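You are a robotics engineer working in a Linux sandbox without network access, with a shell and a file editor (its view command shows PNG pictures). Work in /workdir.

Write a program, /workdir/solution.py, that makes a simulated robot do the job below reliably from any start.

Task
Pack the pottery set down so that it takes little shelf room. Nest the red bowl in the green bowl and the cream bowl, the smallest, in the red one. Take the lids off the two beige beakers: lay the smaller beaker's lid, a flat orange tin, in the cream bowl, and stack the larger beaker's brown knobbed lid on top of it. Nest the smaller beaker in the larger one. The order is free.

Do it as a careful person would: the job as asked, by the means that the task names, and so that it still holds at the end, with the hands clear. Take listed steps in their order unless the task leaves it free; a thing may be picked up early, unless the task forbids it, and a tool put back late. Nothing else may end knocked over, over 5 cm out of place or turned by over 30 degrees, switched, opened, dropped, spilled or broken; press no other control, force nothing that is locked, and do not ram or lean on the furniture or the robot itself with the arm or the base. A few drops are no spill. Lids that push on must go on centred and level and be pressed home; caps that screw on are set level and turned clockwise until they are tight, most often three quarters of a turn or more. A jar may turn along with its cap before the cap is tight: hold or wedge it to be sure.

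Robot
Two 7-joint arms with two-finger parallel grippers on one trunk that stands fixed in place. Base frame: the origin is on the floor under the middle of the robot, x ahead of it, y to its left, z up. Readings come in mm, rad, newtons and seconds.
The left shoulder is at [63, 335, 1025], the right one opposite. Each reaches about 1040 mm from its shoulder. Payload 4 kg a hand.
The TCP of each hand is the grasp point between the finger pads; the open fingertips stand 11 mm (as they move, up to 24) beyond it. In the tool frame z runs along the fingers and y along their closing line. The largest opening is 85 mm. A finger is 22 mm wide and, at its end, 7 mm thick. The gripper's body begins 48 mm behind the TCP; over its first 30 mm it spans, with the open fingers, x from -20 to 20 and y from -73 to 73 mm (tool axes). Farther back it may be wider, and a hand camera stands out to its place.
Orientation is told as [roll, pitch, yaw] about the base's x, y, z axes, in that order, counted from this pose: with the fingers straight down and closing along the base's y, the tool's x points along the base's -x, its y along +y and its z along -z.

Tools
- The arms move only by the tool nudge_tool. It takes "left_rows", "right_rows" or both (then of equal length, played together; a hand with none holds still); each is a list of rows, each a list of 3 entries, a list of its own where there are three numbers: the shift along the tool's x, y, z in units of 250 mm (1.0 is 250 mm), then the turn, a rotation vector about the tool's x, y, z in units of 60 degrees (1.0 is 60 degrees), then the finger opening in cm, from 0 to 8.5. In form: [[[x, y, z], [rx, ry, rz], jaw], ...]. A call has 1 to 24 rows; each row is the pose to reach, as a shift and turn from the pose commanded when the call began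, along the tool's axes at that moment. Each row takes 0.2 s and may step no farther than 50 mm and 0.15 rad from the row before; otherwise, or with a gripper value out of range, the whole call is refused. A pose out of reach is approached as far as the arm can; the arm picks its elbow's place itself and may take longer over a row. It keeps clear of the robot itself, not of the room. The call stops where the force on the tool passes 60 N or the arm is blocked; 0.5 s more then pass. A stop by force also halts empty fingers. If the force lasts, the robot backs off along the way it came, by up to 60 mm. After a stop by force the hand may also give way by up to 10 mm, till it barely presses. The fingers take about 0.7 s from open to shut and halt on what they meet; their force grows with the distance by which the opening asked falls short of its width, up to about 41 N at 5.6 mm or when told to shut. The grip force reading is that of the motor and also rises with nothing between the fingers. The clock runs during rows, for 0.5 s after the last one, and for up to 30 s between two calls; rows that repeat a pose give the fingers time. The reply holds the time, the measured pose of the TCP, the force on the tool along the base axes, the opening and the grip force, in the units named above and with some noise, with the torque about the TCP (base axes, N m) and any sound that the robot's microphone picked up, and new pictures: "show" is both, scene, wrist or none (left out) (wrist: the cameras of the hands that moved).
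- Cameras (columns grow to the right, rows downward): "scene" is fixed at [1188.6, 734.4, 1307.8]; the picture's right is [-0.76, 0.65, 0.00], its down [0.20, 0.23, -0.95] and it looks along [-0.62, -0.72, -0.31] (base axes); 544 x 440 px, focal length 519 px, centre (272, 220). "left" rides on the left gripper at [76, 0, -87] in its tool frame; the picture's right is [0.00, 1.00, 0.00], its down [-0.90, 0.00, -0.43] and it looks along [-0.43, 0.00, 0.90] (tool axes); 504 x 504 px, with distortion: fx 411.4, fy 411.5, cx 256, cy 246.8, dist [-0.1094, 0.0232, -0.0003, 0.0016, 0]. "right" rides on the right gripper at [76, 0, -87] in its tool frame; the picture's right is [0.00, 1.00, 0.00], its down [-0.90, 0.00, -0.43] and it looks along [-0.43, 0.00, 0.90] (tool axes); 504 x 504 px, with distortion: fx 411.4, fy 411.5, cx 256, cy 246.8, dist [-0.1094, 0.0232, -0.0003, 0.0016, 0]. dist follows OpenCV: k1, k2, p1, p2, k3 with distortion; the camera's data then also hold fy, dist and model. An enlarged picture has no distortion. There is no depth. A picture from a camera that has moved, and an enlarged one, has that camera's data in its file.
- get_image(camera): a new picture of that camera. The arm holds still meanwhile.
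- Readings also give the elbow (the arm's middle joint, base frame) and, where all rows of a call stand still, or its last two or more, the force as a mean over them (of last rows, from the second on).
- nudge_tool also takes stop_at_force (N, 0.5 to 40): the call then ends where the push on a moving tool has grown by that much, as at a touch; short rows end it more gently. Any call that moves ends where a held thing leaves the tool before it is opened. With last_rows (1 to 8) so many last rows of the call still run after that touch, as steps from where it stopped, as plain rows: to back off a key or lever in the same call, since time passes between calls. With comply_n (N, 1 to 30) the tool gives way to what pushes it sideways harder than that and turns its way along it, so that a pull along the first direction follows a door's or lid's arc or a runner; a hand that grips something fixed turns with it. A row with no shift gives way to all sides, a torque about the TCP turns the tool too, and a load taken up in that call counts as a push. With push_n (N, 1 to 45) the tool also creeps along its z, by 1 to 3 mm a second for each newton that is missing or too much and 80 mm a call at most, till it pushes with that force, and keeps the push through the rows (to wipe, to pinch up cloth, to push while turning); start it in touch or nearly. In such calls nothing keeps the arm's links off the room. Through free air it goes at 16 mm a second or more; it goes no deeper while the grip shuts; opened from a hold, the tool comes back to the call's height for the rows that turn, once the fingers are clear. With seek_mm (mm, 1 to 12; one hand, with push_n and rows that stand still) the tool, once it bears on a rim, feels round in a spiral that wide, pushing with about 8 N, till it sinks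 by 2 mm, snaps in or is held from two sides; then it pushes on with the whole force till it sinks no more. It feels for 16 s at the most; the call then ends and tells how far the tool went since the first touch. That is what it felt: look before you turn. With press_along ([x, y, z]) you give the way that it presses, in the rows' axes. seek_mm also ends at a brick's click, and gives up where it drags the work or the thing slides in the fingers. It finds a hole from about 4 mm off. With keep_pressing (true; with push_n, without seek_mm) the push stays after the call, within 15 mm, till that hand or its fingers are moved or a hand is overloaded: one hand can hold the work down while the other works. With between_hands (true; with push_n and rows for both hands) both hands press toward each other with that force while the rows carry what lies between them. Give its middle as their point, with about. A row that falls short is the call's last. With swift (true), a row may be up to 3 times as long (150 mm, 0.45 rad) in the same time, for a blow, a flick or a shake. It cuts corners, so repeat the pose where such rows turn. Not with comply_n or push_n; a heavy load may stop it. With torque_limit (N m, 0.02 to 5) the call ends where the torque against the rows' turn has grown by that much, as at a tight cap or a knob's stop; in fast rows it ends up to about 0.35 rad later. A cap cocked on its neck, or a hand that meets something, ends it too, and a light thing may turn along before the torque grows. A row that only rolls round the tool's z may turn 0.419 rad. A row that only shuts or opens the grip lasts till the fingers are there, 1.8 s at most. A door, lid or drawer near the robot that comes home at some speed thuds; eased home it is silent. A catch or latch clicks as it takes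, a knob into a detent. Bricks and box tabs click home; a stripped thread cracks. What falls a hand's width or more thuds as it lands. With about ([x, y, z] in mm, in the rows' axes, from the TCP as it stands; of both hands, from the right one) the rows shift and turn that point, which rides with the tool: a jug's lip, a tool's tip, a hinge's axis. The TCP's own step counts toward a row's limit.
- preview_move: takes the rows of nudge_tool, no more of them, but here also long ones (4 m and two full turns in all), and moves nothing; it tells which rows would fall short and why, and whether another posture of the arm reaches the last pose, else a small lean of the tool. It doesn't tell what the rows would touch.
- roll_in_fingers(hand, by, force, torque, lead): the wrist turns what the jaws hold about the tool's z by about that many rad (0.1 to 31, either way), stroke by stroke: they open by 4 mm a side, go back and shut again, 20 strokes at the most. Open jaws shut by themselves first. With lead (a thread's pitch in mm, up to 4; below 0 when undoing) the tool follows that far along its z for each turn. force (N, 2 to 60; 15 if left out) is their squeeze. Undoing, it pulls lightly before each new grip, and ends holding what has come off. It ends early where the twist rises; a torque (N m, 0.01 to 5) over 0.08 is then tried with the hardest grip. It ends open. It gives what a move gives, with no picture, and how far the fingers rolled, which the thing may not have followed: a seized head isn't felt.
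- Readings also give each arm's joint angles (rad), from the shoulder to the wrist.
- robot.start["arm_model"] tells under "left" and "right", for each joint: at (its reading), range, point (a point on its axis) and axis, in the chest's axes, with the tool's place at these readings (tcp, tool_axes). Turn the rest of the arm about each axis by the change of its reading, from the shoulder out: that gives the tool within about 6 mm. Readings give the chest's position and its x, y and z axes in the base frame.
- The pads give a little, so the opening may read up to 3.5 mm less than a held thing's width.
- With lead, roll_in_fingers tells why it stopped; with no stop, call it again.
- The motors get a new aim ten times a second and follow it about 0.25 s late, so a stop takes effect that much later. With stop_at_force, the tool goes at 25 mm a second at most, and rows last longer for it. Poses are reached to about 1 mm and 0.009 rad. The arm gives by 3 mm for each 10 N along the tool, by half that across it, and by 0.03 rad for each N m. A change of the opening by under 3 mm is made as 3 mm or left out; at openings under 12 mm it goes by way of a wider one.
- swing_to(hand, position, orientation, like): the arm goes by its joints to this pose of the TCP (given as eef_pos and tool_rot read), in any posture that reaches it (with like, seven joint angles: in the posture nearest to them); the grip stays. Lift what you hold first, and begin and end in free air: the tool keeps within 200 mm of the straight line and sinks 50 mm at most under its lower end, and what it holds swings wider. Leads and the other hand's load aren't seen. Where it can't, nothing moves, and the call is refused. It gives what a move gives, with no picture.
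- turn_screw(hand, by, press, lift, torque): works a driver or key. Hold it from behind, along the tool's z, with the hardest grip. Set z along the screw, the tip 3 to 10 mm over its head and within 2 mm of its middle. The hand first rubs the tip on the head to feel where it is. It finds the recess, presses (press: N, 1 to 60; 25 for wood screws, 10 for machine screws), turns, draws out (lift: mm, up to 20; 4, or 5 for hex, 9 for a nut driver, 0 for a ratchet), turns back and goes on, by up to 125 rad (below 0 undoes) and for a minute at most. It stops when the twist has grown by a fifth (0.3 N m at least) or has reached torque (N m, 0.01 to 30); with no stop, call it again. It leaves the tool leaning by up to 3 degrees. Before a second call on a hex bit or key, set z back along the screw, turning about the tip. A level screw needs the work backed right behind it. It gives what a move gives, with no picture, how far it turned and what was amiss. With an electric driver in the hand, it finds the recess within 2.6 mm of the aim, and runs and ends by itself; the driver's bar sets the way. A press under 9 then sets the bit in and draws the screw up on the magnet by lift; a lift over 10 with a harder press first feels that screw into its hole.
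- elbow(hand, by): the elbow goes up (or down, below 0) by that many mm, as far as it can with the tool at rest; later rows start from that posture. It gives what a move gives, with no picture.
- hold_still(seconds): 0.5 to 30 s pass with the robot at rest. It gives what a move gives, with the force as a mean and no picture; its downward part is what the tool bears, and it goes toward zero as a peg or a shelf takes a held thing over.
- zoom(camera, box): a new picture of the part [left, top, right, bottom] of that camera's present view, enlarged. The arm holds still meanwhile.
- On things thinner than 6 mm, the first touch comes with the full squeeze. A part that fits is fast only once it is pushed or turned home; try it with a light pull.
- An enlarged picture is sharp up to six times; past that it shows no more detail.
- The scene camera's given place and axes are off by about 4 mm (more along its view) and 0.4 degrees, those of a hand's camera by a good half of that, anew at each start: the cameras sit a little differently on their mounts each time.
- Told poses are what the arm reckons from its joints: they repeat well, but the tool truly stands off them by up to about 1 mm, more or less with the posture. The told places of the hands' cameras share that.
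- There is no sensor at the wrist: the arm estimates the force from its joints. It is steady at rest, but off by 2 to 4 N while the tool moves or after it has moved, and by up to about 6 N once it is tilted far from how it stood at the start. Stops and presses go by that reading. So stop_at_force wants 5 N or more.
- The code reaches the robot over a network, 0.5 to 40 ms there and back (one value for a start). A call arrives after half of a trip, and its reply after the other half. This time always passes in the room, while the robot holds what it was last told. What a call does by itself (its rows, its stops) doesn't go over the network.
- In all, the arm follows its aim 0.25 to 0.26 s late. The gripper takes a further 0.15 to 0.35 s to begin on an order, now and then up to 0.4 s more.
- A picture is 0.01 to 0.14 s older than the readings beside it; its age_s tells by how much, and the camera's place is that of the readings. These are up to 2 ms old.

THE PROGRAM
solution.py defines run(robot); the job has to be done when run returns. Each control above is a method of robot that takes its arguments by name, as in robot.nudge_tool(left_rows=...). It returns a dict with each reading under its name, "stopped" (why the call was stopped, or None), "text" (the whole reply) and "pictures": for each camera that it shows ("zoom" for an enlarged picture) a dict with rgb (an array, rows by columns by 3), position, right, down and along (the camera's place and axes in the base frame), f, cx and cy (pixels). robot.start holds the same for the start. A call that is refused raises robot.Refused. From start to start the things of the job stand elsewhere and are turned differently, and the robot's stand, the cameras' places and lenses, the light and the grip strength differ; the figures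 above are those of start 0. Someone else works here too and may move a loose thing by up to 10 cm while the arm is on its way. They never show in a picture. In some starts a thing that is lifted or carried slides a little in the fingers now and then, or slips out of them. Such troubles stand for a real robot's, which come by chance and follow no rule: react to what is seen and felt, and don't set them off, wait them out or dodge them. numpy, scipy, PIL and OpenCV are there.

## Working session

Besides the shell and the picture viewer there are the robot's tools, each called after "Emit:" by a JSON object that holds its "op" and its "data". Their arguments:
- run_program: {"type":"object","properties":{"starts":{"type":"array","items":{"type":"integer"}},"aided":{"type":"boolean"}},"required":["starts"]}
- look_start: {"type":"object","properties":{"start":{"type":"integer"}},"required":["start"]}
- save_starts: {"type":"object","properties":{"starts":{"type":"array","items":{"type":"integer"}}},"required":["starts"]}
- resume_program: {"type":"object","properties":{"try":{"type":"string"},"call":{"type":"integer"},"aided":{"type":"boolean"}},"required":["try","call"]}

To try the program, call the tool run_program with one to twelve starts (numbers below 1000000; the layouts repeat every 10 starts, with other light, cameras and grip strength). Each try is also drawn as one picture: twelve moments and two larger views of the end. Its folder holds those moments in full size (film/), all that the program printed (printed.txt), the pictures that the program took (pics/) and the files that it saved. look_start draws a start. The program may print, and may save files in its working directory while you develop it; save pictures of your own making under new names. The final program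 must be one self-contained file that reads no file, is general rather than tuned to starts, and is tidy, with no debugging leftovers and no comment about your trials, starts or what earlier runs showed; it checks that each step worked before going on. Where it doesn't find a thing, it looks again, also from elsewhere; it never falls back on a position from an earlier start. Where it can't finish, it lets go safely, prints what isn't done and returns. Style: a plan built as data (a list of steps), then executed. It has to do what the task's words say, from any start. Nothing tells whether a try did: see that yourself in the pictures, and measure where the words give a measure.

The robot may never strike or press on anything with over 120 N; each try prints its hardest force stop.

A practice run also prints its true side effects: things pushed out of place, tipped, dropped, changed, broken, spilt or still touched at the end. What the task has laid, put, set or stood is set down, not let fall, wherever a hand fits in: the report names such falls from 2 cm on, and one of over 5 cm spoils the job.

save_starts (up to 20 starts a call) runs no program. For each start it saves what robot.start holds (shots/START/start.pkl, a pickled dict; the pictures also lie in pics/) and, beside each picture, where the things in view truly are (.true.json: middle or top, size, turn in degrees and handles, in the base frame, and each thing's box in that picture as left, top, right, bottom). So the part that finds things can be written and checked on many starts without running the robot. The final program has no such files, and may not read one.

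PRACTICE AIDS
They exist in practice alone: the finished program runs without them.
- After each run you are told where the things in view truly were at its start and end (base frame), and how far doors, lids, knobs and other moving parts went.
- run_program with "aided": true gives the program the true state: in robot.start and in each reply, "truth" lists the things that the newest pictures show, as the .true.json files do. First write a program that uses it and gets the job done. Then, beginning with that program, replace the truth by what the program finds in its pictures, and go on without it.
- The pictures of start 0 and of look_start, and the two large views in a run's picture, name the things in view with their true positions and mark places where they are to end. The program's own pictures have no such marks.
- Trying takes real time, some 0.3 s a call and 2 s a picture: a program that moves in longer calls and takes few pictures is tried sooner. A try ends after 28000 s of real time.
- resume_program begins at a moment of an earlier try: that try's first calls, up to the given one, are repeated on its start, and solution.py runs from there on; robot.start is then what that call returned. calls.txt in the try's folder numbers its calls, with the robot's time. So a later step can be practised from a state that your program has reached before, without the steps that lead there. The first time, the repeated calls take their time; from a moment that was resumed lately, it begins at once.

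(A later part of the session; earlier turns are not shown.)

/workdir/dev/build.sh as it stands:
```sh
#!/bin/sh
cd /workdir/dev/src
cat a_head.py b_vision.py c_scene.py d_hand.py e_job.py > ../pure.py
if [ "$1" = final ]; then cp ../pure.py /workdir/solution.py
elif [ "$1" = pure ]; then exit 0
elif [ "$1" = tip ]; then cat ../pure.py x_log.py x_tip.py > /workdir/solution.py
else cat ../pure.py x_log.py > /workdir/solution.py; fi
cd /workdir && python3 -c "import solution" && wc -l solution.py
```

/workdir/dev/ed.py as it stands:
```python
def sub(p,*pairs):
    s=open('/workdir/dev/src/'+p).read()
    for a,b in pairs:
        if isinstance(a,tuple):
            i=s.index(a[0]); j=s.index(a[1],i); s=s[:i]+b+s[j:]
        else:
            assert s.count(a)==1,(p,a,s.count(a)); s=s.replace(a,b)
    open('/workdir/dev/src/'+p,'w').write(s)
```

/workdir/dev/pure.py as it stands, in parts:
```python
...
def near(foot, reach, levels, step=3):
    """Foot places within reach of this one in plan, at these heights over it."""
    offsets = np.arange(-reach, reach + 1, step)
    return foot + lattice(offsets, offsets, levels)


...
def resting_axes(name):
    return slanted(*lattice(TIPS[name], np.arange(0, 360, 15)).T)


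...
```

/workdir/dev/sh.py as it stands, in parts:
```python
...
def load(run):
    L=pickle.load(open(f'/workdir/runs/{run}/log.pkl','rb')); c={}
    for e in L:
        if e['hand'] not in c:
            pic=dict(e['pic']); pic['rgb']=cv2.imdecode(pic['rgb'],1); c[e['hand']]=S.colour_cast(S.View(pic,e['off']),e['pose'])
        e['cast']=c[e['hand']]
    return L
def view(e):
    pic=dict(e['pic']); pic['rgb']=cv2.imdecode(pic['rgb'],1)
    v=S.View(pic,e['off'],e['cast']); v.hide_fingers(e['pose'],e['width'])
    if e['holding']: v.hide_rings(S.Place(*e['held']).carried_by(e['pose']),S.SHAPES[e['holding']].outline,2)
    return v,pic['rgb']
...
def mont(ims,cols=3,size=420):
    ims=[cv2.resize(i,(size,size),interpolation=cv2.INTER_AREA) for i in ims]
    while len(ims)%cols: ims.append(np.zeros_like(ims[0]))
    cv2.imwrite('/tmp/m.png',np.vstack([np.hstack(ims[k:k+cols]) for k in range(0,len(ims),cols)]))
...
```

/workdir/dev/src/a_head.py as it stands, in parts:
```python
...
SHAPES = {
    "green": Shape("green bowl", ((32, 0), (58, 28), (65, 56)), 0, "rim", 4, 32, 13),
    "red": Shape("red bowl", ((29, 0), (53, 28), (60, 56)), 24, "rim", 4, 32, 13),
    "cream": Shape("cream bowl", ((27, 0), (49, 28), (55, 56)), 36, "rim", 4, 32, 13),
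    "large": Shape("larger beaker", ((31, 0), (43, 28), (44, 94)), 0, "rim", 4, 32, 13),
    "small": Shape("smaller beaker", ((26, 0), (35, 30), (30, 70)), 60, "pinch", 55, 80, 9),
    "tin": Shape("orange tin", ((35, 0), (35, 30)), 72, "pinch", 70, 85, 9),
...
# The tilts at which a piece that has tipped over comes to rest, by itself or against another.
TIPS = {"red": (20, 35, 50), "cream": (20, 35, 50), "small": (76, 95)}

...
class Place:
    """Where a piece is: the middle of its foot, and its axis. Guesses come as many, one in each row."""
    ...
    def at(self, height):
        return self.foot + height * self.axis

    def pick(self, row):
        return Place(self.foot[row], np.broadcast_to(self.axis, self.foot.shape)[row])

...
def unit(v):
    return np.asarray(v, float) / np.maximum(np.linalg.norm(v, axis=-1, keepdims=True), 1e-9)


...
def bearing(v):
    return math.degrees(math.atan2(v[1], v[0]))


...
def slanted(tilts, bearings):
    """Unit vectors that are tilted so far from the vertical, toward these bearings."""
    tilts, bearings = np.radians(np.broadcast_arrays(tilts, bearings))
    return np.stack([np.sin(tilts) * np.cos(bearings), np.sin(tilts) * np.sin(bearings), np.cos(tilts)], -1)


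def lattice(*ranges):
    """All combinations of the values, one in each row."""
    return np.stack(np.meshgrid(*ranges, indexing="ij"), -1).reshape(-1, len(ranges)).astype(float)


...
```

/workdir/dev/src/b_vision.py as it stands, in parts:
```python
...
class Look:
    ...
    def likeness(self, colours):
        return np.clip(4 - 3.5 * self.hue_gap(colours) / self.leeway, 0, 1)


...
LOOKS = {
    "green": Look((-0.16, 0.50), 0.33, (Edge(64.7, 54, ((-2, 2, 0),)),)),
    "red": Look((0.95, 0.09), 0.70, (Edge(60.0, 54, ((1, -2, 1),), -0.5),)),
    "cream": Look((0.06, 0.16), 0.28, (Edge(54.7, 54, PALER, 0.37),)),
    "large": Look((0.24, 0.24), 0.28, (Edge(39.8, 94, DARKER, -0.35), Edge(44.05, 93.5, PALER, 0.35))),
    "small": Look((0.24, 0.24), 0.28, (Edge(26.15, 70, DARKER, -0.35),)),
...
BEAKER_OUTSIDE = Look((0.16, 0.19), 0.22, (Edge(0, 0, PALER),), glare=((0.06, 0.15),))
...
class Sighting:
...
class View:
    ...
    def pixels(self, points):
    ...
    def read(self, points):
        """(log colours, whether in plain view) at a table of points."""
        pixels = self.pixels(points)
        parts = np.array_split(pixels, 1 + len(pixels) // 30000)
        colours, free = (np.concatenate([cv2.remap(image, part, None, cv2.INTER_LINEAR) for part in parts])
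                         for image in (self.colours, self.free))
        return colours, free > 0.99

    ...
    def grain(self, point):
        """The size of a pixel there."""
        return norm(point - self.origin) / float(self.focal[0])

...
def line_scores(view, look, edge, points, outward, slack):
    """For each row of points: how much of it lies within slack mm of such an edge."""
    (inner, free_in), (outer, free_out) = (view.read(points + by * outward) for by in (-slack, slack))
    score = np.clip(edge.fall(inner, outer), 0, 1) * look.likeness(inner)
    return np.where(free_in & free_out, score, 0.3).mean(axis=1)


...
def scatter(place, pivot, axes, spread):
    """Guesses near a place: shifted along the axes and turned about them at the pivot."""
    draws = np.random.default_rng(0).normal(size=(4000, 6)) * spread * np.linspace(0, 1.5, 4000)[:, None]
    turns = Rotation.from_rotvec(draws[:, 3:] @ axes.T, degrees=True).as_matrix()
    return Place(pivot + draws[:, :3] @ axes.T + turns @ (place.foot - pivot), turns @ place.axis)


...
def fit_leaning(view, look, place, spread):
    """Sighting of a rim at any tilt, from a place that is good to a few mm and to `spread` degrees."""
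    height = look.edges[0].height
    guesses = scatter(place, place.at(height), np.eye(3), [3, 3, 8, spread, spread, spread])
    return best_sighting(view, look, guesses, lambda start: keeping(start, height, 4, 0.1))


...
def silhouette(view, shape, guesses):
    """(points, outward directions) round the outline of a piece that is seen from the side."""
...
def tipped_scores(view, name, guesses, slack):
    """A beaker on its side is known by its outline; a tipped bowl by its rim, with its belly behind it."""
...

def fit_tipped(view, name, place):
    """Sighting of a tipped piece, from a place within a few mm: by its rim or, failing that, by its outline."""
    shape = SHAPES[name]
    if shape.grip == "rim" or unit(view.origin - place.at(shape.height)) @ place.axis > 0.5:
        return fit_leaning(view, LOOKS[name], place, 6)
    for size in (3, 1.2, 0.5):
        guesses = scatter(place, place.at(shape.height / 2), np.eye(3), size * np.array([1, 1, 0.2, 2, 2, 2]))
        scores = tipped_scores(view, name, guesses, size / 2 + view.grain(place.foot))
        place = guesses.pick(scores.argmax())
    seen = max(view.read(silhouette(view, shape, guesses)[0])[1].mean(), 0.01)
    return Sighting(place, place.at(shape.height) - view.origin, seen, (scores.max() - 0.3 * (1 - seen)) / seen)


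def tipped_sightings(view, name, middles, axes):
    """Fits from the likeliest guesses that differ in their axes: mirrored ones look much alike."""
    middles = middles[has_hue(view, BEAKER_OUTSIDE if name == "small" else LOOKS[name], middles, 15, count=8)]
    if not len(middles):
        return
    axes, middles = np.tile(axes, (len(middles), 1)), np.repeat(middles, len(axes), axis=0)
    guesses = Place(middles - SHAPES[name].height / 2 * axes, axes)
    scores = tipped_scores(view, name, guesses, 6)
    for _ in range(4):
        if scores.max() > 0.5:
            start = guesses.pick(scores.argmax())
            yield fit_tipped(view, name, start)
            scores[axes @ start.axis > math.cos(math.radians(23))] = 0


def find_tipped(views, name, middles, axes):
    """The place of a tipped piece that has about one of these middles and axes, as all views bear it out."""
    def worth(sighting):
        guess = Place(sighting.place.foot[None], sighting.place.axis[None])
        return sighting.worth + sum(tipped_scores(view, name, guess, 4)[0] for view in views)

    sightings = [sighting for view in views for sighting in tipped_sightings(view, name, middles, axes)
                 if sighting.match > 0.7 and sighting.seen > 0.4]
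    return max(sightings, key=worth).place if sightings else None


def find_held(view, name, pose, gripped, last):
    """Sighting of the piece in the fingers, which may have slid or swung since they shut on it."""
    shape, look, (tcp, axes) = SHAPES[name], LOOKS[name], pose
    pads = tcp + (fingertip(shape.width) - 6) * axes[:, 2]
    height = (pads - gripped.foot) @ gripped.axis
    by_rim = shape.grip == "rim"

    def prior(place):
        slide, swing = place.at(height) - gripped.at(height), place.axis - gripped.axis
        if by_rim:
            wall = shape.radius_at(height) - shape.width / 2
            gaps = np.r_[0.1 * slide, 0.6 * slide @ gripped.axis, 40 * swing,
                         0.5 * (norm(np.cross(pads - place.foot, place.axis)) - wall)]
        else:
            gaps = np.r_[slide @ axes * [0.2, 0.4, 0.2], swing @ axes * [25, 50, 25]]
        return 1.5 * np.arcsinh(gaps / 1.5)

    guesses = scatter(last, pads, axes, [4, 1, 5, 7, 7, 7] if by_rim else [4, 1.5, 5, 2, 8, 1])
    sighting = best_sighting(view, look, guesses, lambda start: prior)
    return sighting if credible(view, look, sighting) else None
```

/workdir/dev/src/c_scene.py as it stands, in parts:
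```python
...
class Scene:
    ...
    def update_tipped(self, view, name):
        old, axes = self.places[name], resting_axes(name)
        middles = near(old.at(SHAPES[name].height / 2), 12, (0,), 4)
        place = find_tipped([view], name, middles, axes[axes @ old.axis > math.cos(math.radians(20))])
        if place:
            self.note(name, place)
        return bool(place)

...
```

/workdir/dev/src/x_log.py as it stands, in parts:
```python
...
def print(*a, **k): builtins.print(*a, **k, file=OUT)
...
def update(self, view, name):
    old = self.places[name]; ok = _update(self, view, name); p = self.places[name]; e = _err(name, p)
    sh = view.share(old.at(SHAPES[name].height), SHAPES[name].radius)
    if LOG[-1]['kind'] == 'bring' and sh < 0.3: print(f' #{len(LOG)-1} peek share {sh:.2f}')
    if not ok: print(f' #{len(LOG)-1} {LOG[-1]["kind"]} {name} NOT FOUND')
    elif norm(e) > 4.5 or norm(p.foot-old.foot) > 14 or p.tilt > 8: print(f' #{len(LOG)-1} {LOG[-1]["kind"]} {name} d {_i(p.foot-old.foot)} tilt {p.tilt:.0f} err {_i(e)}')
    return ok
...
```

```bash
cd /workdir/dev; cat sh.py; ./build.sh pure; time python3 t3.py 023_start76 024_start103 024_start110 025
```

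```text
"""python3 sh.py run idx idx ... -> /tmp/m.png : logged pictures with believed places drawn"""
import sys, pickle, cv2, numpy as np
sys.path.insert(0,'/workdir')
import pure as S
def load(run):
    L=pickle.load(open(f'/workdir/runs/{run}/log.pkl','rb')); c={}
    for e in L:
        if e['hand'] not in c:
            pic=dict(e['pic']); pic['rgb']=cv2.imdecode(pic['rgb'],1); c[e['hand']]=S.colour_cast(S.View(pic,e['off']),e['pose'])
        e['cast']=c[e['hand']]
    return L
def view(e):
    pic=dict(e['pic']); pic['rgb']=cv2.imdecode(pic['rgb'],1)
    v=S.View(pic,e['off'],e['cast']); v.hide_fingers(e['pose'],e['width'])
    if e['holding']: v.hide_rings(S.Place(*e['held']).carried_by(e['pose']),S.SHAPES[e['holding']].outline,2)
    return v,pic['rgb']
def scene(e):
    s=S.Scene(); s.table=e['table']
    for k,(f,a) in e['places'].items(): s.note(k,S.Place(f,a))
    return s
def ring(im,v,p,n,col):
    for ed in S.LOOKS[n].edges[:1]:
        for q in v.pixels(p.at(ed.height)+ed.radius*S.spokes(p.axis,40)): cv2.circle(im,(int(round(q[0])),int(round(q[1]))),1,col,-1)
def draw(e,i=''):
    v,rgb=view(e); im=np.ascontiguousarray(rgb[...,::-1])
    for k,(f,a) in e['places'].items(): ring(im,v,S.Place(f,a),k,(255,0,255))
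    if e['holding']: ring(im,v,S.Place(*e['held']).carried_by(e['pose']),e['holding'],(255,255,0))
    cv2.putText(im,f"{i} {e['kind']} {e['hand'][0]} {e['holding'] or ''} t={e['t']}",(5,20),0,0.6,(0,0,255),2)
    return im
def mont(ims,cols=3,size=420):
    ims=[cv2.resize(i,(size,size),interpolation=cv2.INTER_AREA) for i in ims]
    while len(ims)%cols: ims.append(np.zeros_like(ims[0]))
    cv2.imwrite('/tmp/m.png',np.vstack([np.hstack(ims[k:k+cols]) for k in range(0,len(ims),cols)]))
if __name__=='__main__':
    L=load(sys.argv[1]); idx=list(map(int,sys.argv[2:]))
    mont([draw(L[i],i) for i in idx],min(3,len(idx)),420 if len(idx)>2 else 504)
    for i in idx:
        e=L[i]; print(i,e['kind'],np.round(e['pose'][0]),{k:[round(x) for x in t['centre']] for k,t in e['now'].items() if k in S.SHAPES})
023/76 small true 97 ref 95 az 149 err [-2. -0.  1.] | s47:1mm7 s49:4mm19 s53:3mm14 s56:4mm18
024/103 small true 97 ref 96 az -106 err [ 1. -1.  2.] | s48:3mm4 s49:2mm0 s50:2mm10 s55:2mm0
024/110 cream true 51 ref 50 az -142 err [ 0.  1. -1.] | s32:16mm5 s33:1mm0 s37:25mm6 s38:9mm12 s39:2mm1 s40:1mm0 s45:8mm2 s46:19mm2 s50:24mm6 s51:4mm10 t34:LOST t47:2mm1 t60:1mm1 t61:1mm9 t74:1mm0 t87:1mm1 t92:LOST t97:LOST t102:2mm2
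025/103 small true 84 ref 82 az -145 err [ 2. -2. -2.] | s47:2mm3 s49:4mm2 s50:FLIP s52:3mm1 s54:4mm1 s55:FLIP s57:2mm3 s59:4mm0 s60:4mm18 s62:1mm5 t76:1mm7 t77:LOST t93:1mm7 t94:1mm3 t100:1mm5 t101:LOST t107:1mm3 t108:LOST t124:2mm5
025/110 small true 97 ref 98 az -168 err [1. 2. 1.] | s62:LOST s63:2mm12 s64:2mm11 s69:FLIP s70:2mm12 s71:2mm0 s76:LOST s77:3mm12 s78:2mm0 s83:LOST t65:4mm1 t66:1mm3 t72:5mm1 t73:1mm3 t79:5mm1 t80:0mm2 t86:3mm6 t87:2mm2 t88:3mm2
real	0m20.444s
user	0m33.312s
sys	0m1.259s
```

```bash
cd /workdir/dev; python3 sh.py 025_start103 47 50 55 76 77 101
```

```text
47 survey [ 582.  164. 1278.] {'red': [653, -18, 884], 'green': [654, -18, 878], 'cream': [654, -18, 890], 'tin': [654, -18, 896], 'lid': [656, -17, 931], 'small': [757, -49, 882], 'large': [764, -417, 897]}
50 survey [ 743.  -50. 1035.] {'red': [653, -18, 884], 'green': [654, -18, 878], 'cream': [654, -18, 890], 'tin': [654, -18, 896], 'lid': [656, -17, 931], 'small': [757, -49, 882], 'large': [764, -417, 897]}
55 survey [ 744.  -52. 1036.] {'red': [653, -18, 884], 'green': [654, -18, 878], 'cream': [654, -18, 890], 'tin': [654, -18, 896], 'lid': [656, -17, 931], 'small': [757, -49, 882], 'large': [764, -417, 897]}
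76 take [ 745. -100.  984.] {'red': [653, -18, 884], 'green': [654, -18, 878], 'cream': [654, -18, 890], 'tin': [654, -18, 896], 'lid': [656, -17, 931], 'small': [757, -49, 882], 'large': [764, -417, 897]}
77 take [752. -68. 921.] {'red': [653, -18, 884], 'green': [654, -18, 878], 'cream': [654, -18, 890], 'tin': [654, -18, 896], 'lid': [656, -17, 931], 'small': [757, -49, 882], 'large': [764, -417, 897]}
101 take [755. -74. 919.] {'red': [653, -18, 884], 'green': [654, -18, 878], 'cream': [654, -18, 890], 'tin': [654, -18, 896], 'lid': [656, -17, 931], 'small': [757, -49, 882], 'large': [764, -417, 897]}
```

View /tmp/m.png

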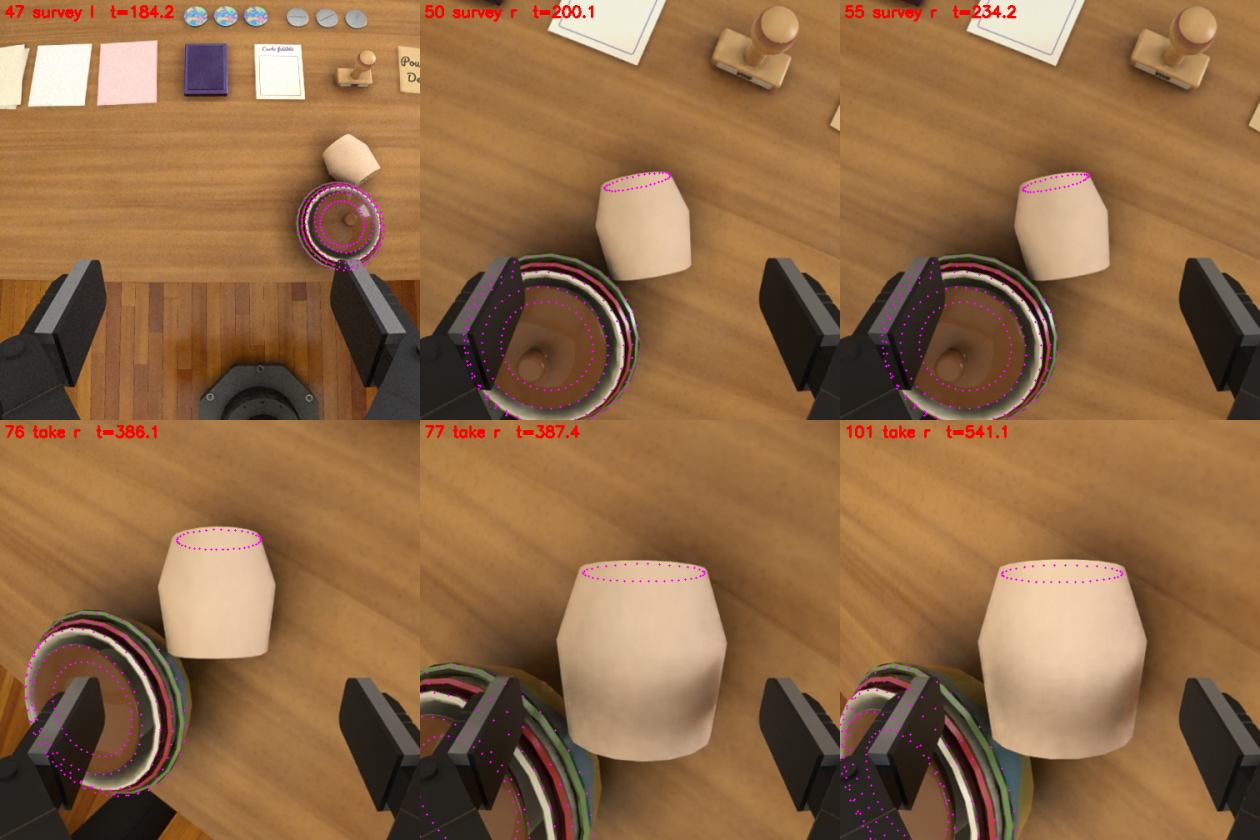

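```bash
cd /workdir/dev; cat > t4.py <<'E'
from sh import *
import dataclasses
L=load('025_start103'); idx=[47,49,50,52,57,76,77,101]
V={i:view(L[i]) for i in idx}
c=np.array(L[47]['truth']['small']['centre'])
ref=S.find_tipped([V[i][0] for i in idx[:5]],'small',S.near(np.r_[c[:2],850],30,(30.5,),7),S.resting_axes('small'))
from scipy.optimize import minimize
def mk(x):
    sh=dataclasses.replace(S.SHAPES['small'],outline=((x[5],0),(x[6],x[7]),(x[8],70)))
    ax=S.slanted(x[3],x[4]); return sh,S.Place((x[:3]-35*ax)[None],ax[None])
def sc(x,sl):
    sh,p=mk(x); t=[]
    for i in idx[2:]:
        v=V[i][0]; pts,o=S.silhouette(v,sh,p); t.append(S.line_scores(v,S.BEAKER_OUTSIDE,S.BEAKER_OUTSIDE.edges[0],pts,o,sl)[0])
    return t
x=np.r_[ref.at(35),ref.tilt,S.bearing(ref.axis),26,35,30,30]; rng=np.random.default_rng(0)
for sl in (2,1,0.6):
    b=np.mean(sc(x,sl))
    for k in range(1500):
        y=x+rng.normal(size=9)*[.5,.5,.3,1,1,.4,.4,1,.4]*sl*(rng.uniform(size=9)<.4); s=np.mean(sc(y,sl))
        if s>b: x,b=y,s
    print(sl,np.round(x,1),np.round(sc(x,sl),2),c)
sh,p=mk(x); ims=[]
for i in (76,77):
    v,rgb=V[i]; im=np.ascontiguousarray(rgb[...,::-1]); pts,o=S.silhouette(v,sh,p)
    for q in v.pixels(pts[0]): cv2.circle(im,(int(round(q[0])),int(round(q[1]))),2,(255,0,255),-1)
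    ims.append(im); print(np.round(S.BEAKER_OUTSIDE.likeness(v.read(pts-1.5*o)[0]),1))
mont(ims,2,504)
E
python3 t4.py
```

```text
2 [ 758.1  -48.9  880.9   84.8 -147.6   27.6   36.8   31.9   31.4] [1.   0.93 0.92 1.   1.   0.99] [757. -49. 882.]
1 [ 758.   -49.2  882.6   85.3 -147.9   27.1   36.1   32.2   30.6] [0.99 0.85 0.85 0.99 1.   0.99] [757. -49. 882.]
0.6 [ 758.   -48.8  881.9   84.4 -148.3   27.    36.    30.4   31. ] [0.86 0.74 0.73 0.88 0.99 0.99] [757. -49. 882.]
[[1. 1. 1. 1. 1. 1. 1. 1. 1. 1. 1. 1. 1. 1. 1. 1. 1. 1. 1. 1. 1. 1. 1. 1.
  1. 1. 1. 1. 1. 1. 1. 1.]]
[[1. 1. 1. 1. 1. 1. 1. 1. 1. 1. 1. 1. 1. 1. 1. 1. 1. 1. 1. 1. 1. 1. 1. 1.
  1. 1. 1. 1. 1. 1. 1. 1.]]
```

View /tmp/m.png

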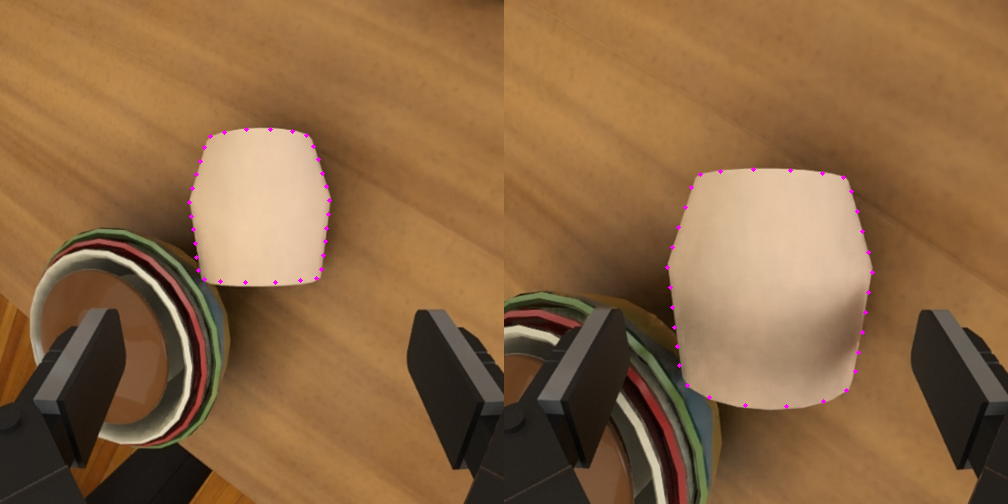

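```bash
cd /workdir/dev; cat > /tmp/e6.py <<'E'
import sys; sys.path.insert(0,'/workdir/dev')
from ed import sub
sub('a_head.py',('((26, 0), (35, 30), (30, 70))','((27, 0), (36, 31), (31, 70))'),('"small": (76, 95)}','"small": (74, 85, 97)}'))
sub('b_vision.py',(('def fit_tipped','def tipped_sightings'),'''def fit_outline(views, place, lean):
    """(place, mean score) of the beaker on its side, from a place that is good to a few mm and `lean` degrees."""
    for size in (3, 1.2, 0.5):
        spread = size * np.array([1, 1, 0.2, lean / 3, lean / 3, 2])
        guesses = scatter(place, place.at(SHAPES["small"].height / 2), np.eye(3), spread)
        scores = [tipped_scores(view, "small", guesses, 0.3 + size / 2 + view.grain(place.foot)) for view in views]
        scores = np.mean(scores, axis=0)
        place = guesses.pick(scores.argmax())
    return place, scores.max()


def fit_tipped(view, name, place):
    """Sighting of a tipped piece, from a place within a few mm: by its rim if that shows, else by its outline."""
    shape = SHAPES[name]
    if shape.grip == "rim" or unit(view.origin - place.at(shape.height)) @ place.axis > 0.5:
        return fit_leaning(view, LOOKS[name], place, 6)
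    place, score = fit_outline([view], place, 0)
    seen = max(view.read(silhouette(view, shape, place.pick(None))[0])[1].mean(), 0.01)
    return Sighting(place, place.at(shape.height) - view.origin, seen, (score - 0.3 * (1 - seen)) / seen)


'''),(('def find_tipped','def find_held'),'''def find_tipped(views, name, middles, axes):
    """The place of a tipped piece that has about one of these middles and axes, as all views bear it out."""
    def worth(sighting):
        return sighting.worth + sum(tipped_scores(view, name, sighting.place.pick(None), 4)[0] for view in views)

    sightings = [sighting for view in views for sighting in tipped_sightings(view, name, middles, axes)
                 if sighting.match > 0.7 and sighting.seen > 0.4]
    places = [sighting.place for sighting in sorted(sightings, key=worth, reverse=True)[:4]]
    if places and name == "small" and len(views) > 1:
        return max((fit_outline(views, place, 6) for place in places), key=lambda fit: fit[1])[0]
    return places[0] if places else None


'''))
sub('c_scene.py',('''        old, axes = self.places[name], resting_axes(name)
        middles = near(old.at(SHAPES[name].height / 2), 12, (0,), 4)
        place = find_tipped([view], name, middles, axes[axes @ old.axis > math.cos(math.radians(20))])
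''','''        old = self.places[name]
        axes = slanted(old.tilt, bearing(old.axis) + np.array([-10, 0, 10]))
        place = find_tipped([view], name, near(old.at(SHAPES[name].height / 2), 12, (0,), 4), axes)
'''))
E
python3 /tmp/e6.py; ./build.sh pure; time python3 t3.py 023_start76 024_start103 024_start110 025
```

```text
023/76 small true 97 ref 97 az 150 err [-1.  1.  1.] | s47:1mm12 s49:FLIP s53:2mm2 s56:FLIP
024/103 small true 97 ref 96 az -106 err [ 2. -2.  0.] | s48:2mm11 s49:FLIP s50:3mm12 s55:2mm1
024/110 cream true 51 ref 50 az -142 err [ 0.  1. -1.] | s32:16mm5 s33:1mm0 s37:25mm6 s38:9mm12 s39:2mm1 s40:1mm0 s45:8mm2 s46:19mm2 s50:24mm6 s51:4mm10 t34:LOST t47:2mm1 t60:1mm1 t61:2mm15 t74:1mm0 t87:1mm1 t92:LOST t97:LOST t102:2mm2
025/103 small true 84 ref 86 az -148 err [ 1. -1. -2.] | s47:3mm13 s49:FLIP s50:4mm12 s52:4mm16 s54:5mm1 s55:4mm11 s57:3mm13 s59:FLIP s60:4mm11 s62:3mm4 t76:2mm1 t77:1mm0 t93:2mm1 t94:2mm0 t100:2mm1 t101:2mm0 t107:1mm1 t108:2mm0 t124:2mm1
025/110 small true 97 ref 98 az -169 err [ 2.  1. -1.] | s62:FLIP s63:3mm2 s64:2mm1 s69:FLIP s70:2mm3 s71:2mm1 s76:FLIP s77:3mm3 s78:1mm1 s83:FLIP t65:4mm1 t66:1mm2 t72:5mm1 t73:1mm2 t79:4mm1 t80:1mm2 t86:2mm0 t87:2mm2 t88:4mm2
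real	0m23.446s
user	0m38.002s
sys	0m1.168s
```

```bash
cd /workdir/dev; cat > /tmp/e7.py <<'E'
import sys; sys.path.insert(0,'/workdir/dev')
from ed import sub
sub('b_vision.py',(('    places = [sighting.place for','def find_held'),'''    if not sightings:
        return None
    place = max(sightings, key=worth).place
    if name != "small" or len(views) == 1:
        return place
    half = SHAPES[name].height / 2
    axes = slanted(*lattice(TIPS[name], bearing(place.axis) + np.array([0, 180])).T)
    fits = [fit_outline(views, Place(place.at(half) - half * axis, axis), 4) for axis in axes]
    return max(fits, key=lambda fit: fit[1])[0]


'''))
E
python3 /tmp/e7.py; ./build.sh pure; time python3 t3.py 023_start76 024_start103 025 | cut -c1-70; time python3 t2.py; ./build.sh tip
```

```text
023/76 small true 97 ref 97 az 150 err [-0.  1. -0.] | s47:1mm12 s49:F
024/103 small true 97 ref 96 az -106 err [ 2. -2. -0.] | s48:2mm11 s49
025/103 small true 84 ref 86 az -148 err [ 2. -1. -1.] | s47:3mm13 s49
025/110 small true 97 ref 98 az -168 err [ 2.  1. -0.] | s62:FLIP s63:
023_start76 small (704, 83, 880) -150: up l p75 lean22 d59 5s | -90: up r p75 lean23 d59 6s | -30: TURN l p105 lean8 d8 17s | 30: up l p75 lean32 d169 5s | 90: up l p75 lean22 d176 6s | 150: up r p75 lean24 d59 5s
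024_start103 small (708, -352, 880) -150: up r p45c lean55 d133 4s | -90: TURN r p105 lean8 d220 15s | -30: TURN r p105 lean8 d71 14s | 30: TURN r p90 lean24 d45 14s | 90: up r p60 lean44 d58 5s | 150: up r p45 lean56 d71 4s
023_start76 small (870, 60, 880) -150: up l p75 lean32 d167 4s | -90: NONE 7s | -30: TURN l p120 lean31 d136 9s | 30: TURN l p90 lean61 d136 12s | 90: TURN l p90 lean32 d136 10s | 150: up l p45c lean52 d167 4s
024_start110 cream (707, -163, 889) -150: up l p19 lean35 d66 7s | -90: up r p19 lean34 d66 5s | -30: up r p37 lean34 d66 4s | 30: up r p51 lean4 d66 4s | 90: up l p12 lean49 d66 6s | 150: up l p12 lean50 d66 7s
024_start110 cream (820, 250, 889) -150: up l p12 lean48 d186 6s | -90: up r p16 lean59 d167 5s | -30: up l p61 lean16 d186 3s | 30: up l p61 lean18 d186 4s | 90: up l p12 lean49 d186 5s | 150: up l p12 lean48 d186 5s
1644 solution.py
real	0m17.495s
user	0m32.786s
sys	0m0.566s

real	3m27.107s
user	3m27.141s
sys	0m0.100s
```

Emit:
{"op": "run_program", "data": {"starts": [120,121,122,123,124,125], "aided": true}}

```text
start 120: the program ran to its end; ended at 624 s after 324 calls; force stops 0; side effects: none; picture: runs/026_start120/film.png
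truly, at the start (base frame, mm): stoneware bowl middle [641.0, 11.0, 878.0], turned 156.0 degrees; stoneware bowl middle [809.0, -210.0, 878.0], turned -13.0 degrees; stoneware bowl middle [689.0, 364.0, 878.0], turned 147.0 degrees; tin of encaustic wax middle [846.0, -31.0, 935.0], turned 38.0 degrees; teapot lid middle [656.0, -272.0, 964.0], turned -64.0 degrees; bisque beaker middle [846.0, -31.0, 885.0], turned 38.0 degrees; bisque beaker middle [656.0, -272.0, 897.0], turned -64.0 degrees
truly, at the end (base frame, mm): stoneware bowl middle [807.0, -211.0, 884.0], turned 160.0 degrees; stoneware bowl middle [806.0, -211.0, 878.0], turned -18.0 degrees; stoneware bowl middle [807.0, -211.0, 890.0], turned 115.0 degrees; tin of encaustic wax middle [807.0, -211.0, 896.0], turned 23.0 degrees; teapot lid middle [805.0, -210.0, 931.0], turned -62.0 degrees; bisque beaker middle [656.0, -272.0, 892.0], turned -120.0 degrees; bisque beaker middle [656.0, -272.0, 897.0], turned -66.0 degrees
red:r0  #9 release red d 3,-10,-24 tilt 1 err 0,-1,1

TIP red 670,-89,893 az 138
Looking again: tip test.
red:r0  #21 check red 0,1,10 done False
red:r0 cream:l45 tin:r35 lid:r20 small:r30  #57 release small d -13,3,17 tilt 100 err -7,-1,6

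TIP small 718,-125,884 az -178
Looking again: tip test.
[halt tilt 97/97 az -178 p60] small:l2  #63 take small d -2,-2,2 tilt 96 err -2,0,0
 #64 take small NOT FOUND
Looking again: the smaller beaker is not where it was.
[halt tilt 97/97 az -178 p60] small:l2  #70 take small d -5,0,5 tilt 98 err -5,2,4
 #71 take small NOT FOUND
Looking again: the smaller be ... t 97/97 az -180 p45] small:r27  #101 take small d 0,-2,1 tilt 97 err 0,-1,0
 #102 take small d -1,0,0 tilt 97 err -1,-1,0
 #103 take small d 3,0,-2 tilt 97 err 2,-1,-2
 #104 held small NOT FOUND
 #105 held small NOT FOUND
small:r5 The set is packed.

start 121: the program ran to its end; ended at 305 s after 197 calls; force stops 0; side effects: none; picture: runs/026_start121/film.png
truly, at the start (base frame, mm): stoneware bowl middle [678.0, 171.0, 878.0], turned -109.0 degrees; stoneware bowl middle [799.0, -67.0, 878.0], turned 66.0 degrees; stoneware bowl middle [787.0, 482.0, 878.0], turned 137.0 degrees; tin of encaustic wax middle [861.0, 103.0, 935.0], turned -103.0 degrees; teapot lid middle [805.0, -236.0, 964.0], turned -94.0 degrees; bisque beaker middle [861.0, 103.0, 885.0], turned -103.0 degrees; bisque beaker middle [805.0, -236.0, 897.0], turned -94.0 degrees
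truly, at the end (base frame, mm): stoneware bowl middle [799.0, -67.0, 884.0], turned -120.0 degrees; stoneware bowl middle [799.0, -67.0, 878.0], turned 66.0 degrees; stoneware bowl middle [799.0, -67.0, 890.0], turned -162.0 degrees; tin of encaustic wax middle [799.0, -67.0, 895.0], turned -111.0 degrees; teapot lid middle [798.0, -66.0, 930.0], turned -82.0 degrees; bisque beaker middle [804.0, -237.0, 891.0], turned -92.0 degrees; bisque beaker middle [804.0, -238.0, 897.0], turned -96.0 degrees
red:r0 cream:l25  #17 release cream d 3,2,-4 tilt 51 err -1,0,-1

TIP cream 810,369,893 az 111
Looking again: tip test.
[halt tilt 50/51 az 107 p13] cream:l5  #23 take cream d 1,-1,3 tilt 52 err 0,0,0
 #24 take cream d -1,1,0 tilt 51 err 0,1,0
 #25 take cream NOT FOUND
Looking again: the cream bowl slipped out of the fingers.
cream:l25 tin:l35 lid:r25 small:r45 Looking again: the smaller beaker slipped out of the fingers.
small:r30 The set is packed.

start 122: the program ran to its end; ended at 367 s after 222 calls; force stops 0; side effects: none; picture: runs/026_start122/film.png
truly, at the start (base frame, mm): stoneware bowl middle [656.0, 128.0, 878.0], turned 66.0 degrees; stoneware bowl middle [812.0, -158.0, 878.0], turned -6.0 degrees; stoneware bowl middle [625.0, 341.0, 878.0], turned 19.0 degrees; tin of encaustic wax middle [827.0, 78.0, 935.0], turned 121.0 degrees; teapot lid middle [798.0, -320.0, 964.0], turned -154.0 degrees; bisque beaker middle [827.0, 78.0, 885.0], turned 121.0 degrees; bisque beaker middle [798.0, -320.0, 897.0], turned -154.0 degrees
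truly, at the end (base frame, mm): stoneware bowl middle [811.0, -159.0, 884.0], turned 41.0 degrees; stoneware bowl middle [812.0, -158.0, 878.0], turned -6.0 degrees; stoneware bowl middle [812.0, -159.0, 890.0], turned 178.0 degrees; tin of encaustic wax middle [812.0, -158.0, 895.0], turned 99.0 degrees; teapot lid middle [810.0, -158.0, 930.0], turned -141.0 degrees; bisque beaker middle [796.0, -320.0, 891.0], turned 141.0 degrees; bisque beaker middle [796.0, -320.0, 897.0], turned -154.0 degrees
red:r0 cream:r30  #17 release cream d -1,0,-4 tilt 51 err 1,0,0

TIP cream 697,259,893 az 167
Looking again: tip test.
[halt tilt 50/51 az 166 p12] cream:l0  #23 take cream d 1,0,1 tilt 51 err 0,1,-1
 #24 take cream d 0,0,0 tilt 50 err -1,0,-1
 #25 take cream d 0,0,0 tilt 50 err -1,0,-1
cream:r0 tin:r40 lid:r20 small:r35  #57 held small d 2,-4,26 tilt 99 err 3,-7,22 w 55.2
 #58 release small NOT FOUND
Looking again: the smaller beaker is not where it was.
[halt tilt 81/84 az 138 p60] small:r2  #64 take small d 0,-2,2 tilt 84 err 0,1,1
 #65 take small d 1,0,-2 tilt 84 err 1,1,-1
 #66 take small NOT FOUND
small:r15 The set is packed.

start 123: the program ran to its end; ended at 377 s after 236 calls; force stops 0; side effects: none; picture: runs/026_start123/film.png
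truly, at the start (base frame, mm): stoneware bowl middle [649.0, 222.0, 878.0], turned 133.0 degrees; stoneware bowl middle [661.0, -18.0, 878.0], turned -126.0 degrees; stoneware bowl middle [714.0, 579.0, 878.0], turned 36.0 degrees; tin of encaustic wax middle [809.0, 31.0, 935.0], turned -158.0 degrees; teapot lid middle [764.0, -417.0, 964.0], turned 19.0 degrees; bisque beaker middle [809.0, 31.0, 885.0], turned -158.0 degrees; bisque beaker middle [764.0, -417.0, 897.0], turned 19.0 degrees
truly, at the end (base frame, mm): stoneware bowl middle [661.0, -18.0, 884.0], turned 139.0 degrees; stoneware bowl middle [661.0, -18.0, 878.0], turned -127.0 degrees; stoneware bowl middle [661.0, -18.0, 890.0], turned 53.0 degrees; tin of encaustic wax middle [662.0, -18.0, 895.0], turned 177.0 degrees; teapot lid middle [661.0, -17.0, 930.0], turned 48.0 degrees; bisque beaker middle [764.0, -417.0, 892.0], turned -167.0 degrees; bisque beaker middle [764.0, -417.0, 897.0], turned 19.0 degrees
truly, parts that move: bag sealer timer dial turns from 0 (shut) to 180 (open) degrees: 0 at the start, 0 to 0 on the way, 0 at the end
red:l0  #9 release red NOT FOUND
Looking again: the red bowl is not where it was.
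red:r0  #15 take red d 83,-24,0 tilt 0 err -8,4,-1
Looking again: the red bowl has moved.
red:l0 cream:l0 Looking again: the cream bowl slipped out of the fingers.
cream:l0 tin:l30 lid:r15 small:r30  #64 held small d 5,4,-3 tilt 75 err 4,8,-5 w 55.2
 #65 release small d -19,-14,12 tilt 99 err -5,5,3

TIP small 826,-114,885 az -151
Looking again: tip test.
[halt tilt 88/97 az -149 p45] small:r27  #71 take small d 2,4,0 tilt 88 err 2,4,-1
 #72 take small d -1,-2,0 tilt 88 err 0,3,-1
 #73 take small NOT FOUND
 #74 held small NOT FOUND
 #75 held small NOT FOUND
small:r15 The set is packed.

start 124: the program ran to its end; ended at 1222 s after 487 calls; force stops 0; side effects: bisque ware tipped; picture: runs/026_start124/film.png
truly, at the start (base frame, mm): stoneware bowl middle [791.0, 299.0, 878.0], turned 8.0 degrees; stoneware bowl middle [736.0, -68.0, 878.0], turned -97.0 degrees; stoneware bowl middle [798.0, 518.0, 878.0], turned -52.0 degrees; tin of encaustic wax middle [884.0, -12.0, 935.0], turned 89.0 degrees; teapot lid middle [656.0, -439.0, 964.0], turned -71.0 degrees; bisque beaker middle [884.0, -12.0, 885.0], turned 89.0 degrees; bisque beaker middle [656.0, -439.0, 897.0], turned -71.0 degrees
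truly, at the end (base frame, mm): stoneware bowl middle [736.0, -69.0, 884.0], turned -8.0 degrees; stoneware bowl middle [736.0, -68.0, 878.0], turned -97.0 degrees; stoneware bowl middle [735.0, -69.0, 890.0], turned -95.0 degrees; teapot lid middle [735.0, -72.0, 930.0], turned -40.0 degrees; bisque beaker middle [845.0, 34.0, 882.0], turned 178.0 degrees; bisque beaker middle [656.0, -439.0, 897.0], turned -71.0 degrees
red:l0 cream:l0  #17 release cream d 1,0,-3 tilt 52 err -2,-2,-1

TIP cream 806,114,892 az 136
Looking again: tip test.
[halt tilt 49/51 az 137 p12] cream:l0  #23 take cream d 0,-4,3 tilt 52 err -2,-2,-1
 #24 take cream d 0,2,-1 tilt 51 err -2,-1,-1
 #25 take cream NOT FOUND
cream:l0 tin:r40 lid:r15 small:r40  #58 release small d -4,8,2 tilt 83 err 0,1,-1

TIP small 677,-319,884 az 64
small:r38  #64 take small d -1,0,7 tilt 84 err -1,1,2
 #65 take small d 0,-1,-2 tilt 84 err -1,0,0
 #66 take small d 0,0,-1 tilt 84 err -1,0,-1
 #69 release small d 15,4,0 tilt 81 err 0,-1,-1

TURNED 827,29,882 a ...  is not where it was.
[halt tilt 79/84 az 100 p60] small:l2  #187 take small d -2,-1,4 tilt 84 err -2,2,-1
 #188 take small NOT FOUND
Looking again: the smaller beaker is not where it was.
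Not done: put the smaller beaker in or on the larger beaker.

start 125: the program ran to its end; ended at 474 s after 243 calls; force stops 0; side effects: bisque ware broken; picture: runs/026_start125/film.png
truly, at the start (base frame, mm): stoneware bowl middle [777.0, 125.0, 878.0], turned -15.0 degrees; stoneware bowl middle [797.0, -77.0, 878.0], turned 18.0 degrees; stoneware bowl middle [724.0, 441.0, 878.0], turned 61.0 degrees; tin of encaustic wax middle [950.0, 20.0, 935.0], turned -90.0 degrees; teapot lid middle [727.0, -297.0, 964.0], turned 163.0 degrees; bisque beaker middle [950.0, 20.0, 885.0], turned -90.0 degrees; bisque beaker middle [727.0, -297.0, 897.0], turned 163.0 degrees
truly, at the end (base frame, mm): stoneware bowl middle [795.0, -78.0, 884.0], turned -26.0 degrees; stoneware bowl middle [795.0, -77.0, 878.0], turned 20.0 degrees; stoneware bowl middle [795.0, -78.0, 890.0], turned -113.0 degrees; tin of encaustic wax middle [795.0, -78.0, 895.0], turned -102.0 degrees; teapot lid middle [795.0, -79.0, 930.0], turned 178.0 degrees; bisque beaker middle [7398.0, -246615.0, -60004.0], turned 14.0 degrees; bisque beaker middle [727.0, -297.0, 897.0], turned 163.0 degrees
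red:r20 cream:l25  #17 release cream d 17,9,-25 tilt 1 err 1,0,0

TIP cream 732,234,893 az -129
Looking again: tip test.
cream:l25  #29 check cream 1,0,10 done False
cream:r0 tin:l55 lid:r20 small:l50  #56 held small d 0,-3,7 tilt 102 err -3,-10,24 w 54.9
 #57 release small d 11,52,2 tilt 1 err -6718,246419,60929

TIP small 663,-213,885 az 100
Looking again: tip test.
 #61 survey table 849.8438305745835 missing {'small'} bad {}
 #62 survey table 849.8438305745835 missing {'small'} bad {}
 #68 survey table 849.8438305745835 missing set() bad {'small': '-6387,246630,60885'}
Looking again: there  ... aker.
 #84 survey table 849.8438305745835 missing {'small'} bad {}
 #86 survey table 849.8438305745835 missing {'small'} bad {}
 #92 survey table 849.8438305745835 missing {'small'} bad {}
Not done: put the smaller beaker in or on the larger beaker.
```

```bash
cd /workdir/dev; head -c 2500 ../runs/026_start124/all.txt; echo; echo ----; cat ../runs/026_start120/all.txt | tail -n +8 | head -c 1800; echo; python3 sh.py 026_start124 186 187 188; cp /tmp/m.png /tmp/m1.png;  python3 sh.py 026_start120 63 64 71; python3 -c "
import cv2,numpy as np
cv2.imwrite('/tmp/m.png',np.vstack([cv2.imread('/tmp/m1.png'),cv2.imread('/tmp/m.png')]))"
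```

```text
red:l0 cream:l0  #17 release cream d 1,0,-3 tilt 52 err -2,-2,-1

TIP cream 806,114,892 az 136
Looking again: tip test.
[halt tilt 49/51 az 137 p12] cream:l0  #23 take cream d 0,-4,3 tilt 52 err -2,-2,-1
 #24 take cream d 0,2,-1 tilt 51 err -2,-1,-1
 #25 take cream NOT FOUND
cream:l0 tin:r40 lid:r15 small:r40  #58 release small d -4,8,2 tilt 83 err 0,1,-1

TIP small 677,-319,884 az 64
small:r38  #64 take small d -1,0,7 tilt 84 err -1,1,2
 #65 take small d 0,-1,-2 tilt 84 err -1,0,0
 #66 take small d 0,0,-1 tilt 84 err -1,0,-1
 #69 release small d 15,4,0 tilt 81 err 0,-1,-1

TURNED 827,29,882 az 105
Looking again: tip test.
[halt tilt 82/84 az 99 p60] small:l2  #75 take small d -2,0,2 tilt 84 err -2,2,-2
 #76 take small NOT FOUND
Looking again: the smaller beaker is not where it was.
[halt tilt 82/84 az 98 p60] small:l2  #82 take small d -1,-1,3 tilt 83 err -2,1,-1
 #83 take small NOT FOUND
Looking again: the smaller beaker is not where it was.
[halt tilt 79/84 az 100 p60] small:l2  #89 take small d -2,-1,3 tilt 84 err -2,2,-1
 #90 take small NOT FOUND
Looking again: the smaller beaker is not where it was.
[halt tilt 80/84 az 99 p60] small:l2  #96 take small d -2,-1,3 tilt 84 err -2,2,0
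 #97 take small NOT FOUND
Looking again: the smaller beaker is not where it was.
[halt tilt 78/84 az 100 p60] small:l2  #103 take small d -3,-1,4 tilt 84 err -2,2,-1
 #104 take small NOT FOUND
Looking again: the smaller beaker is not where it was.
[halt tilt 79/84 az 99 p60] small:l2  #110 take small d -2,-1,3 tilt 84 err -2,2,-1
 #111 take small NOT FOUND
Looking again: the smaller beaker is not where it was.
[halt tilt 80/84 az 100 p60] small:l2  #117 take small d -2,-1,3 tilt 84 err -2,2,-1
 #118 take small NOT FOUND
Looking again: the smaller beaker is not where it was.
[halt tilt 82/84 az 99 p60] small:l2  #124 take small d -2,-1,2 tilt 84 err -2,1,-1
 #125 take small NOT FOUND
Looking again: the smaller beaker is not where it was.
[halt tilt 79/84 az 100 p60] small:l2  #131 take small d -2,-1,3 tilt 84 err -2,2,-1
 #132 take small NOT FOUND
Looking again: the smaller beaker is not where it was.
[halt tilt 81/84 az 99 p60] small:l2  #138 take small d -2,-1,2 tilt 84 err -2,2,-1
 #139 take small NOT FOUND
Looking again: the smaller beaker is not where it was.
[halt tilt 81/84 az 99 p60] small:l2  #145 take small d -2,-1,3 tilt 83 err -2,1,-2
 #146 take small NOT FOUND
Looking again: the smaller beaker is not where it was.
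[halt tilt 81/84 az 99 p60] small:l2  #152 take s
----
TIP small 718,-125,884 az -178
Looking again: tip test.
[halt tilt 97/97 az -178 p60] small:l2  #63 take small d -2,-2,2 tilt 96 err -2,0,0
 #64 take small NOT FOUND
Looking again: the smaller beaker is not where it was.
[halt tilt 97/97 az -178 p60] small:l2  #70 take small d -5,0,5 tilt 98 err -5,2,4
 #71 take small NOT FOUND
Looking again: the smaller beaker is not where it was.
 #75 survey table 849.3730393573907 missing set() bad {'small': '-68,-181,79'}
small:r5  #76 take small d 29,16,38 tilt 1 err -40,-164,117
Looking again: the smaller beaker has moved.
[halt tilt 98/97 az -179 p60] small:l2  #82 take small d -7,1,6 tilt 99 err -6,2,5
 #83 take small NOT FOUND
Looking again: the smaller beaker is not where it was.
 #87 survey table 849.3730393573907 missing set() bad {'small': '-69,-178,72'}
small:r5  #88 take small d 25,7,7 tilt 1 err -45,-170,80
Looking again: the smaller beaker has moved.
[halt tilt 98/97 az -179 p60] small:l2  #94 take small d -2,-1,-2 tilt 96 err -2,0,0
 #95 take small NOT FOUND
Looking again: the smaller beaker is not where it was.
[halt tilt 97/97 az -180 p45] small:r27  #101 take small d 0,-2,1 tilt 97 err 0,-1,0
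 #102 take small d -1,0,0 tilt 97 err -1,-1,0
 #103 take small d 3,0,-2 tilt 97 err 2,-1,-2
 #104 held small NOT FOUND
 #105 held small NOT FOUND
small:r5 The set is packed.

186 survey [ 792.   86. 1048.] {'red': [736, -69, 884], 'green': [736, -68, 878], 'cream': [735, -69, 890], 'tin': [736, -69, 895], 'lid': [735, -72, 930], 'small': [845, 34, 882], 'large': [656, -439, 897]}
187 take [799.  69. 982.] {'red': [736, -69, 884], 'green': [736, -68, 878], 'cream': [735, -69, 890], 'tin': [736, -69, 895], 'lid': [735, -72, 930], 'small': [845, 34, 882], 'large': [656, -439, 897]}
188 take [826.  53. 920.] {'red': [736, -69, 884], 'green': [736, -68, 878], 'cream': [735, -69, 890], 'tin': [736, -69, 895], 'lid': [735, -72, 930], 'small': [845, 34, 882], 'large': [656, -439, 897]}
63 take [641. -96. 968.] {'red': [807, -211, 884], 'green': [806, -211, 878], 'cream': [807, -211, 890], 'tin': [807, -211, 896], 'lid': [805, -210, 931], 'small': [712, -120, 880], 'large': [656, -272, 897]}
64 take [ 682. -108.  916.] {'red': [807, -211, 884], 'green': [806, -211, 878], 'cream': [807, -211, 890], 'tin': [807, -211, 896], 'lid': [805, -210, 931], 'small': [712, -120, 880], 'large': [656, -272, 897]}
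71 take [ 677. -102.  916.] {'red': [807, -211, 884], 'green': [806, -211, 878], 'cream': [807, -211, 890], 'tin': [807, -211, 896], 'lid': [805, -210, 931], 'small': [712, -120, 880], 'large': [656, -272, 897]}
```

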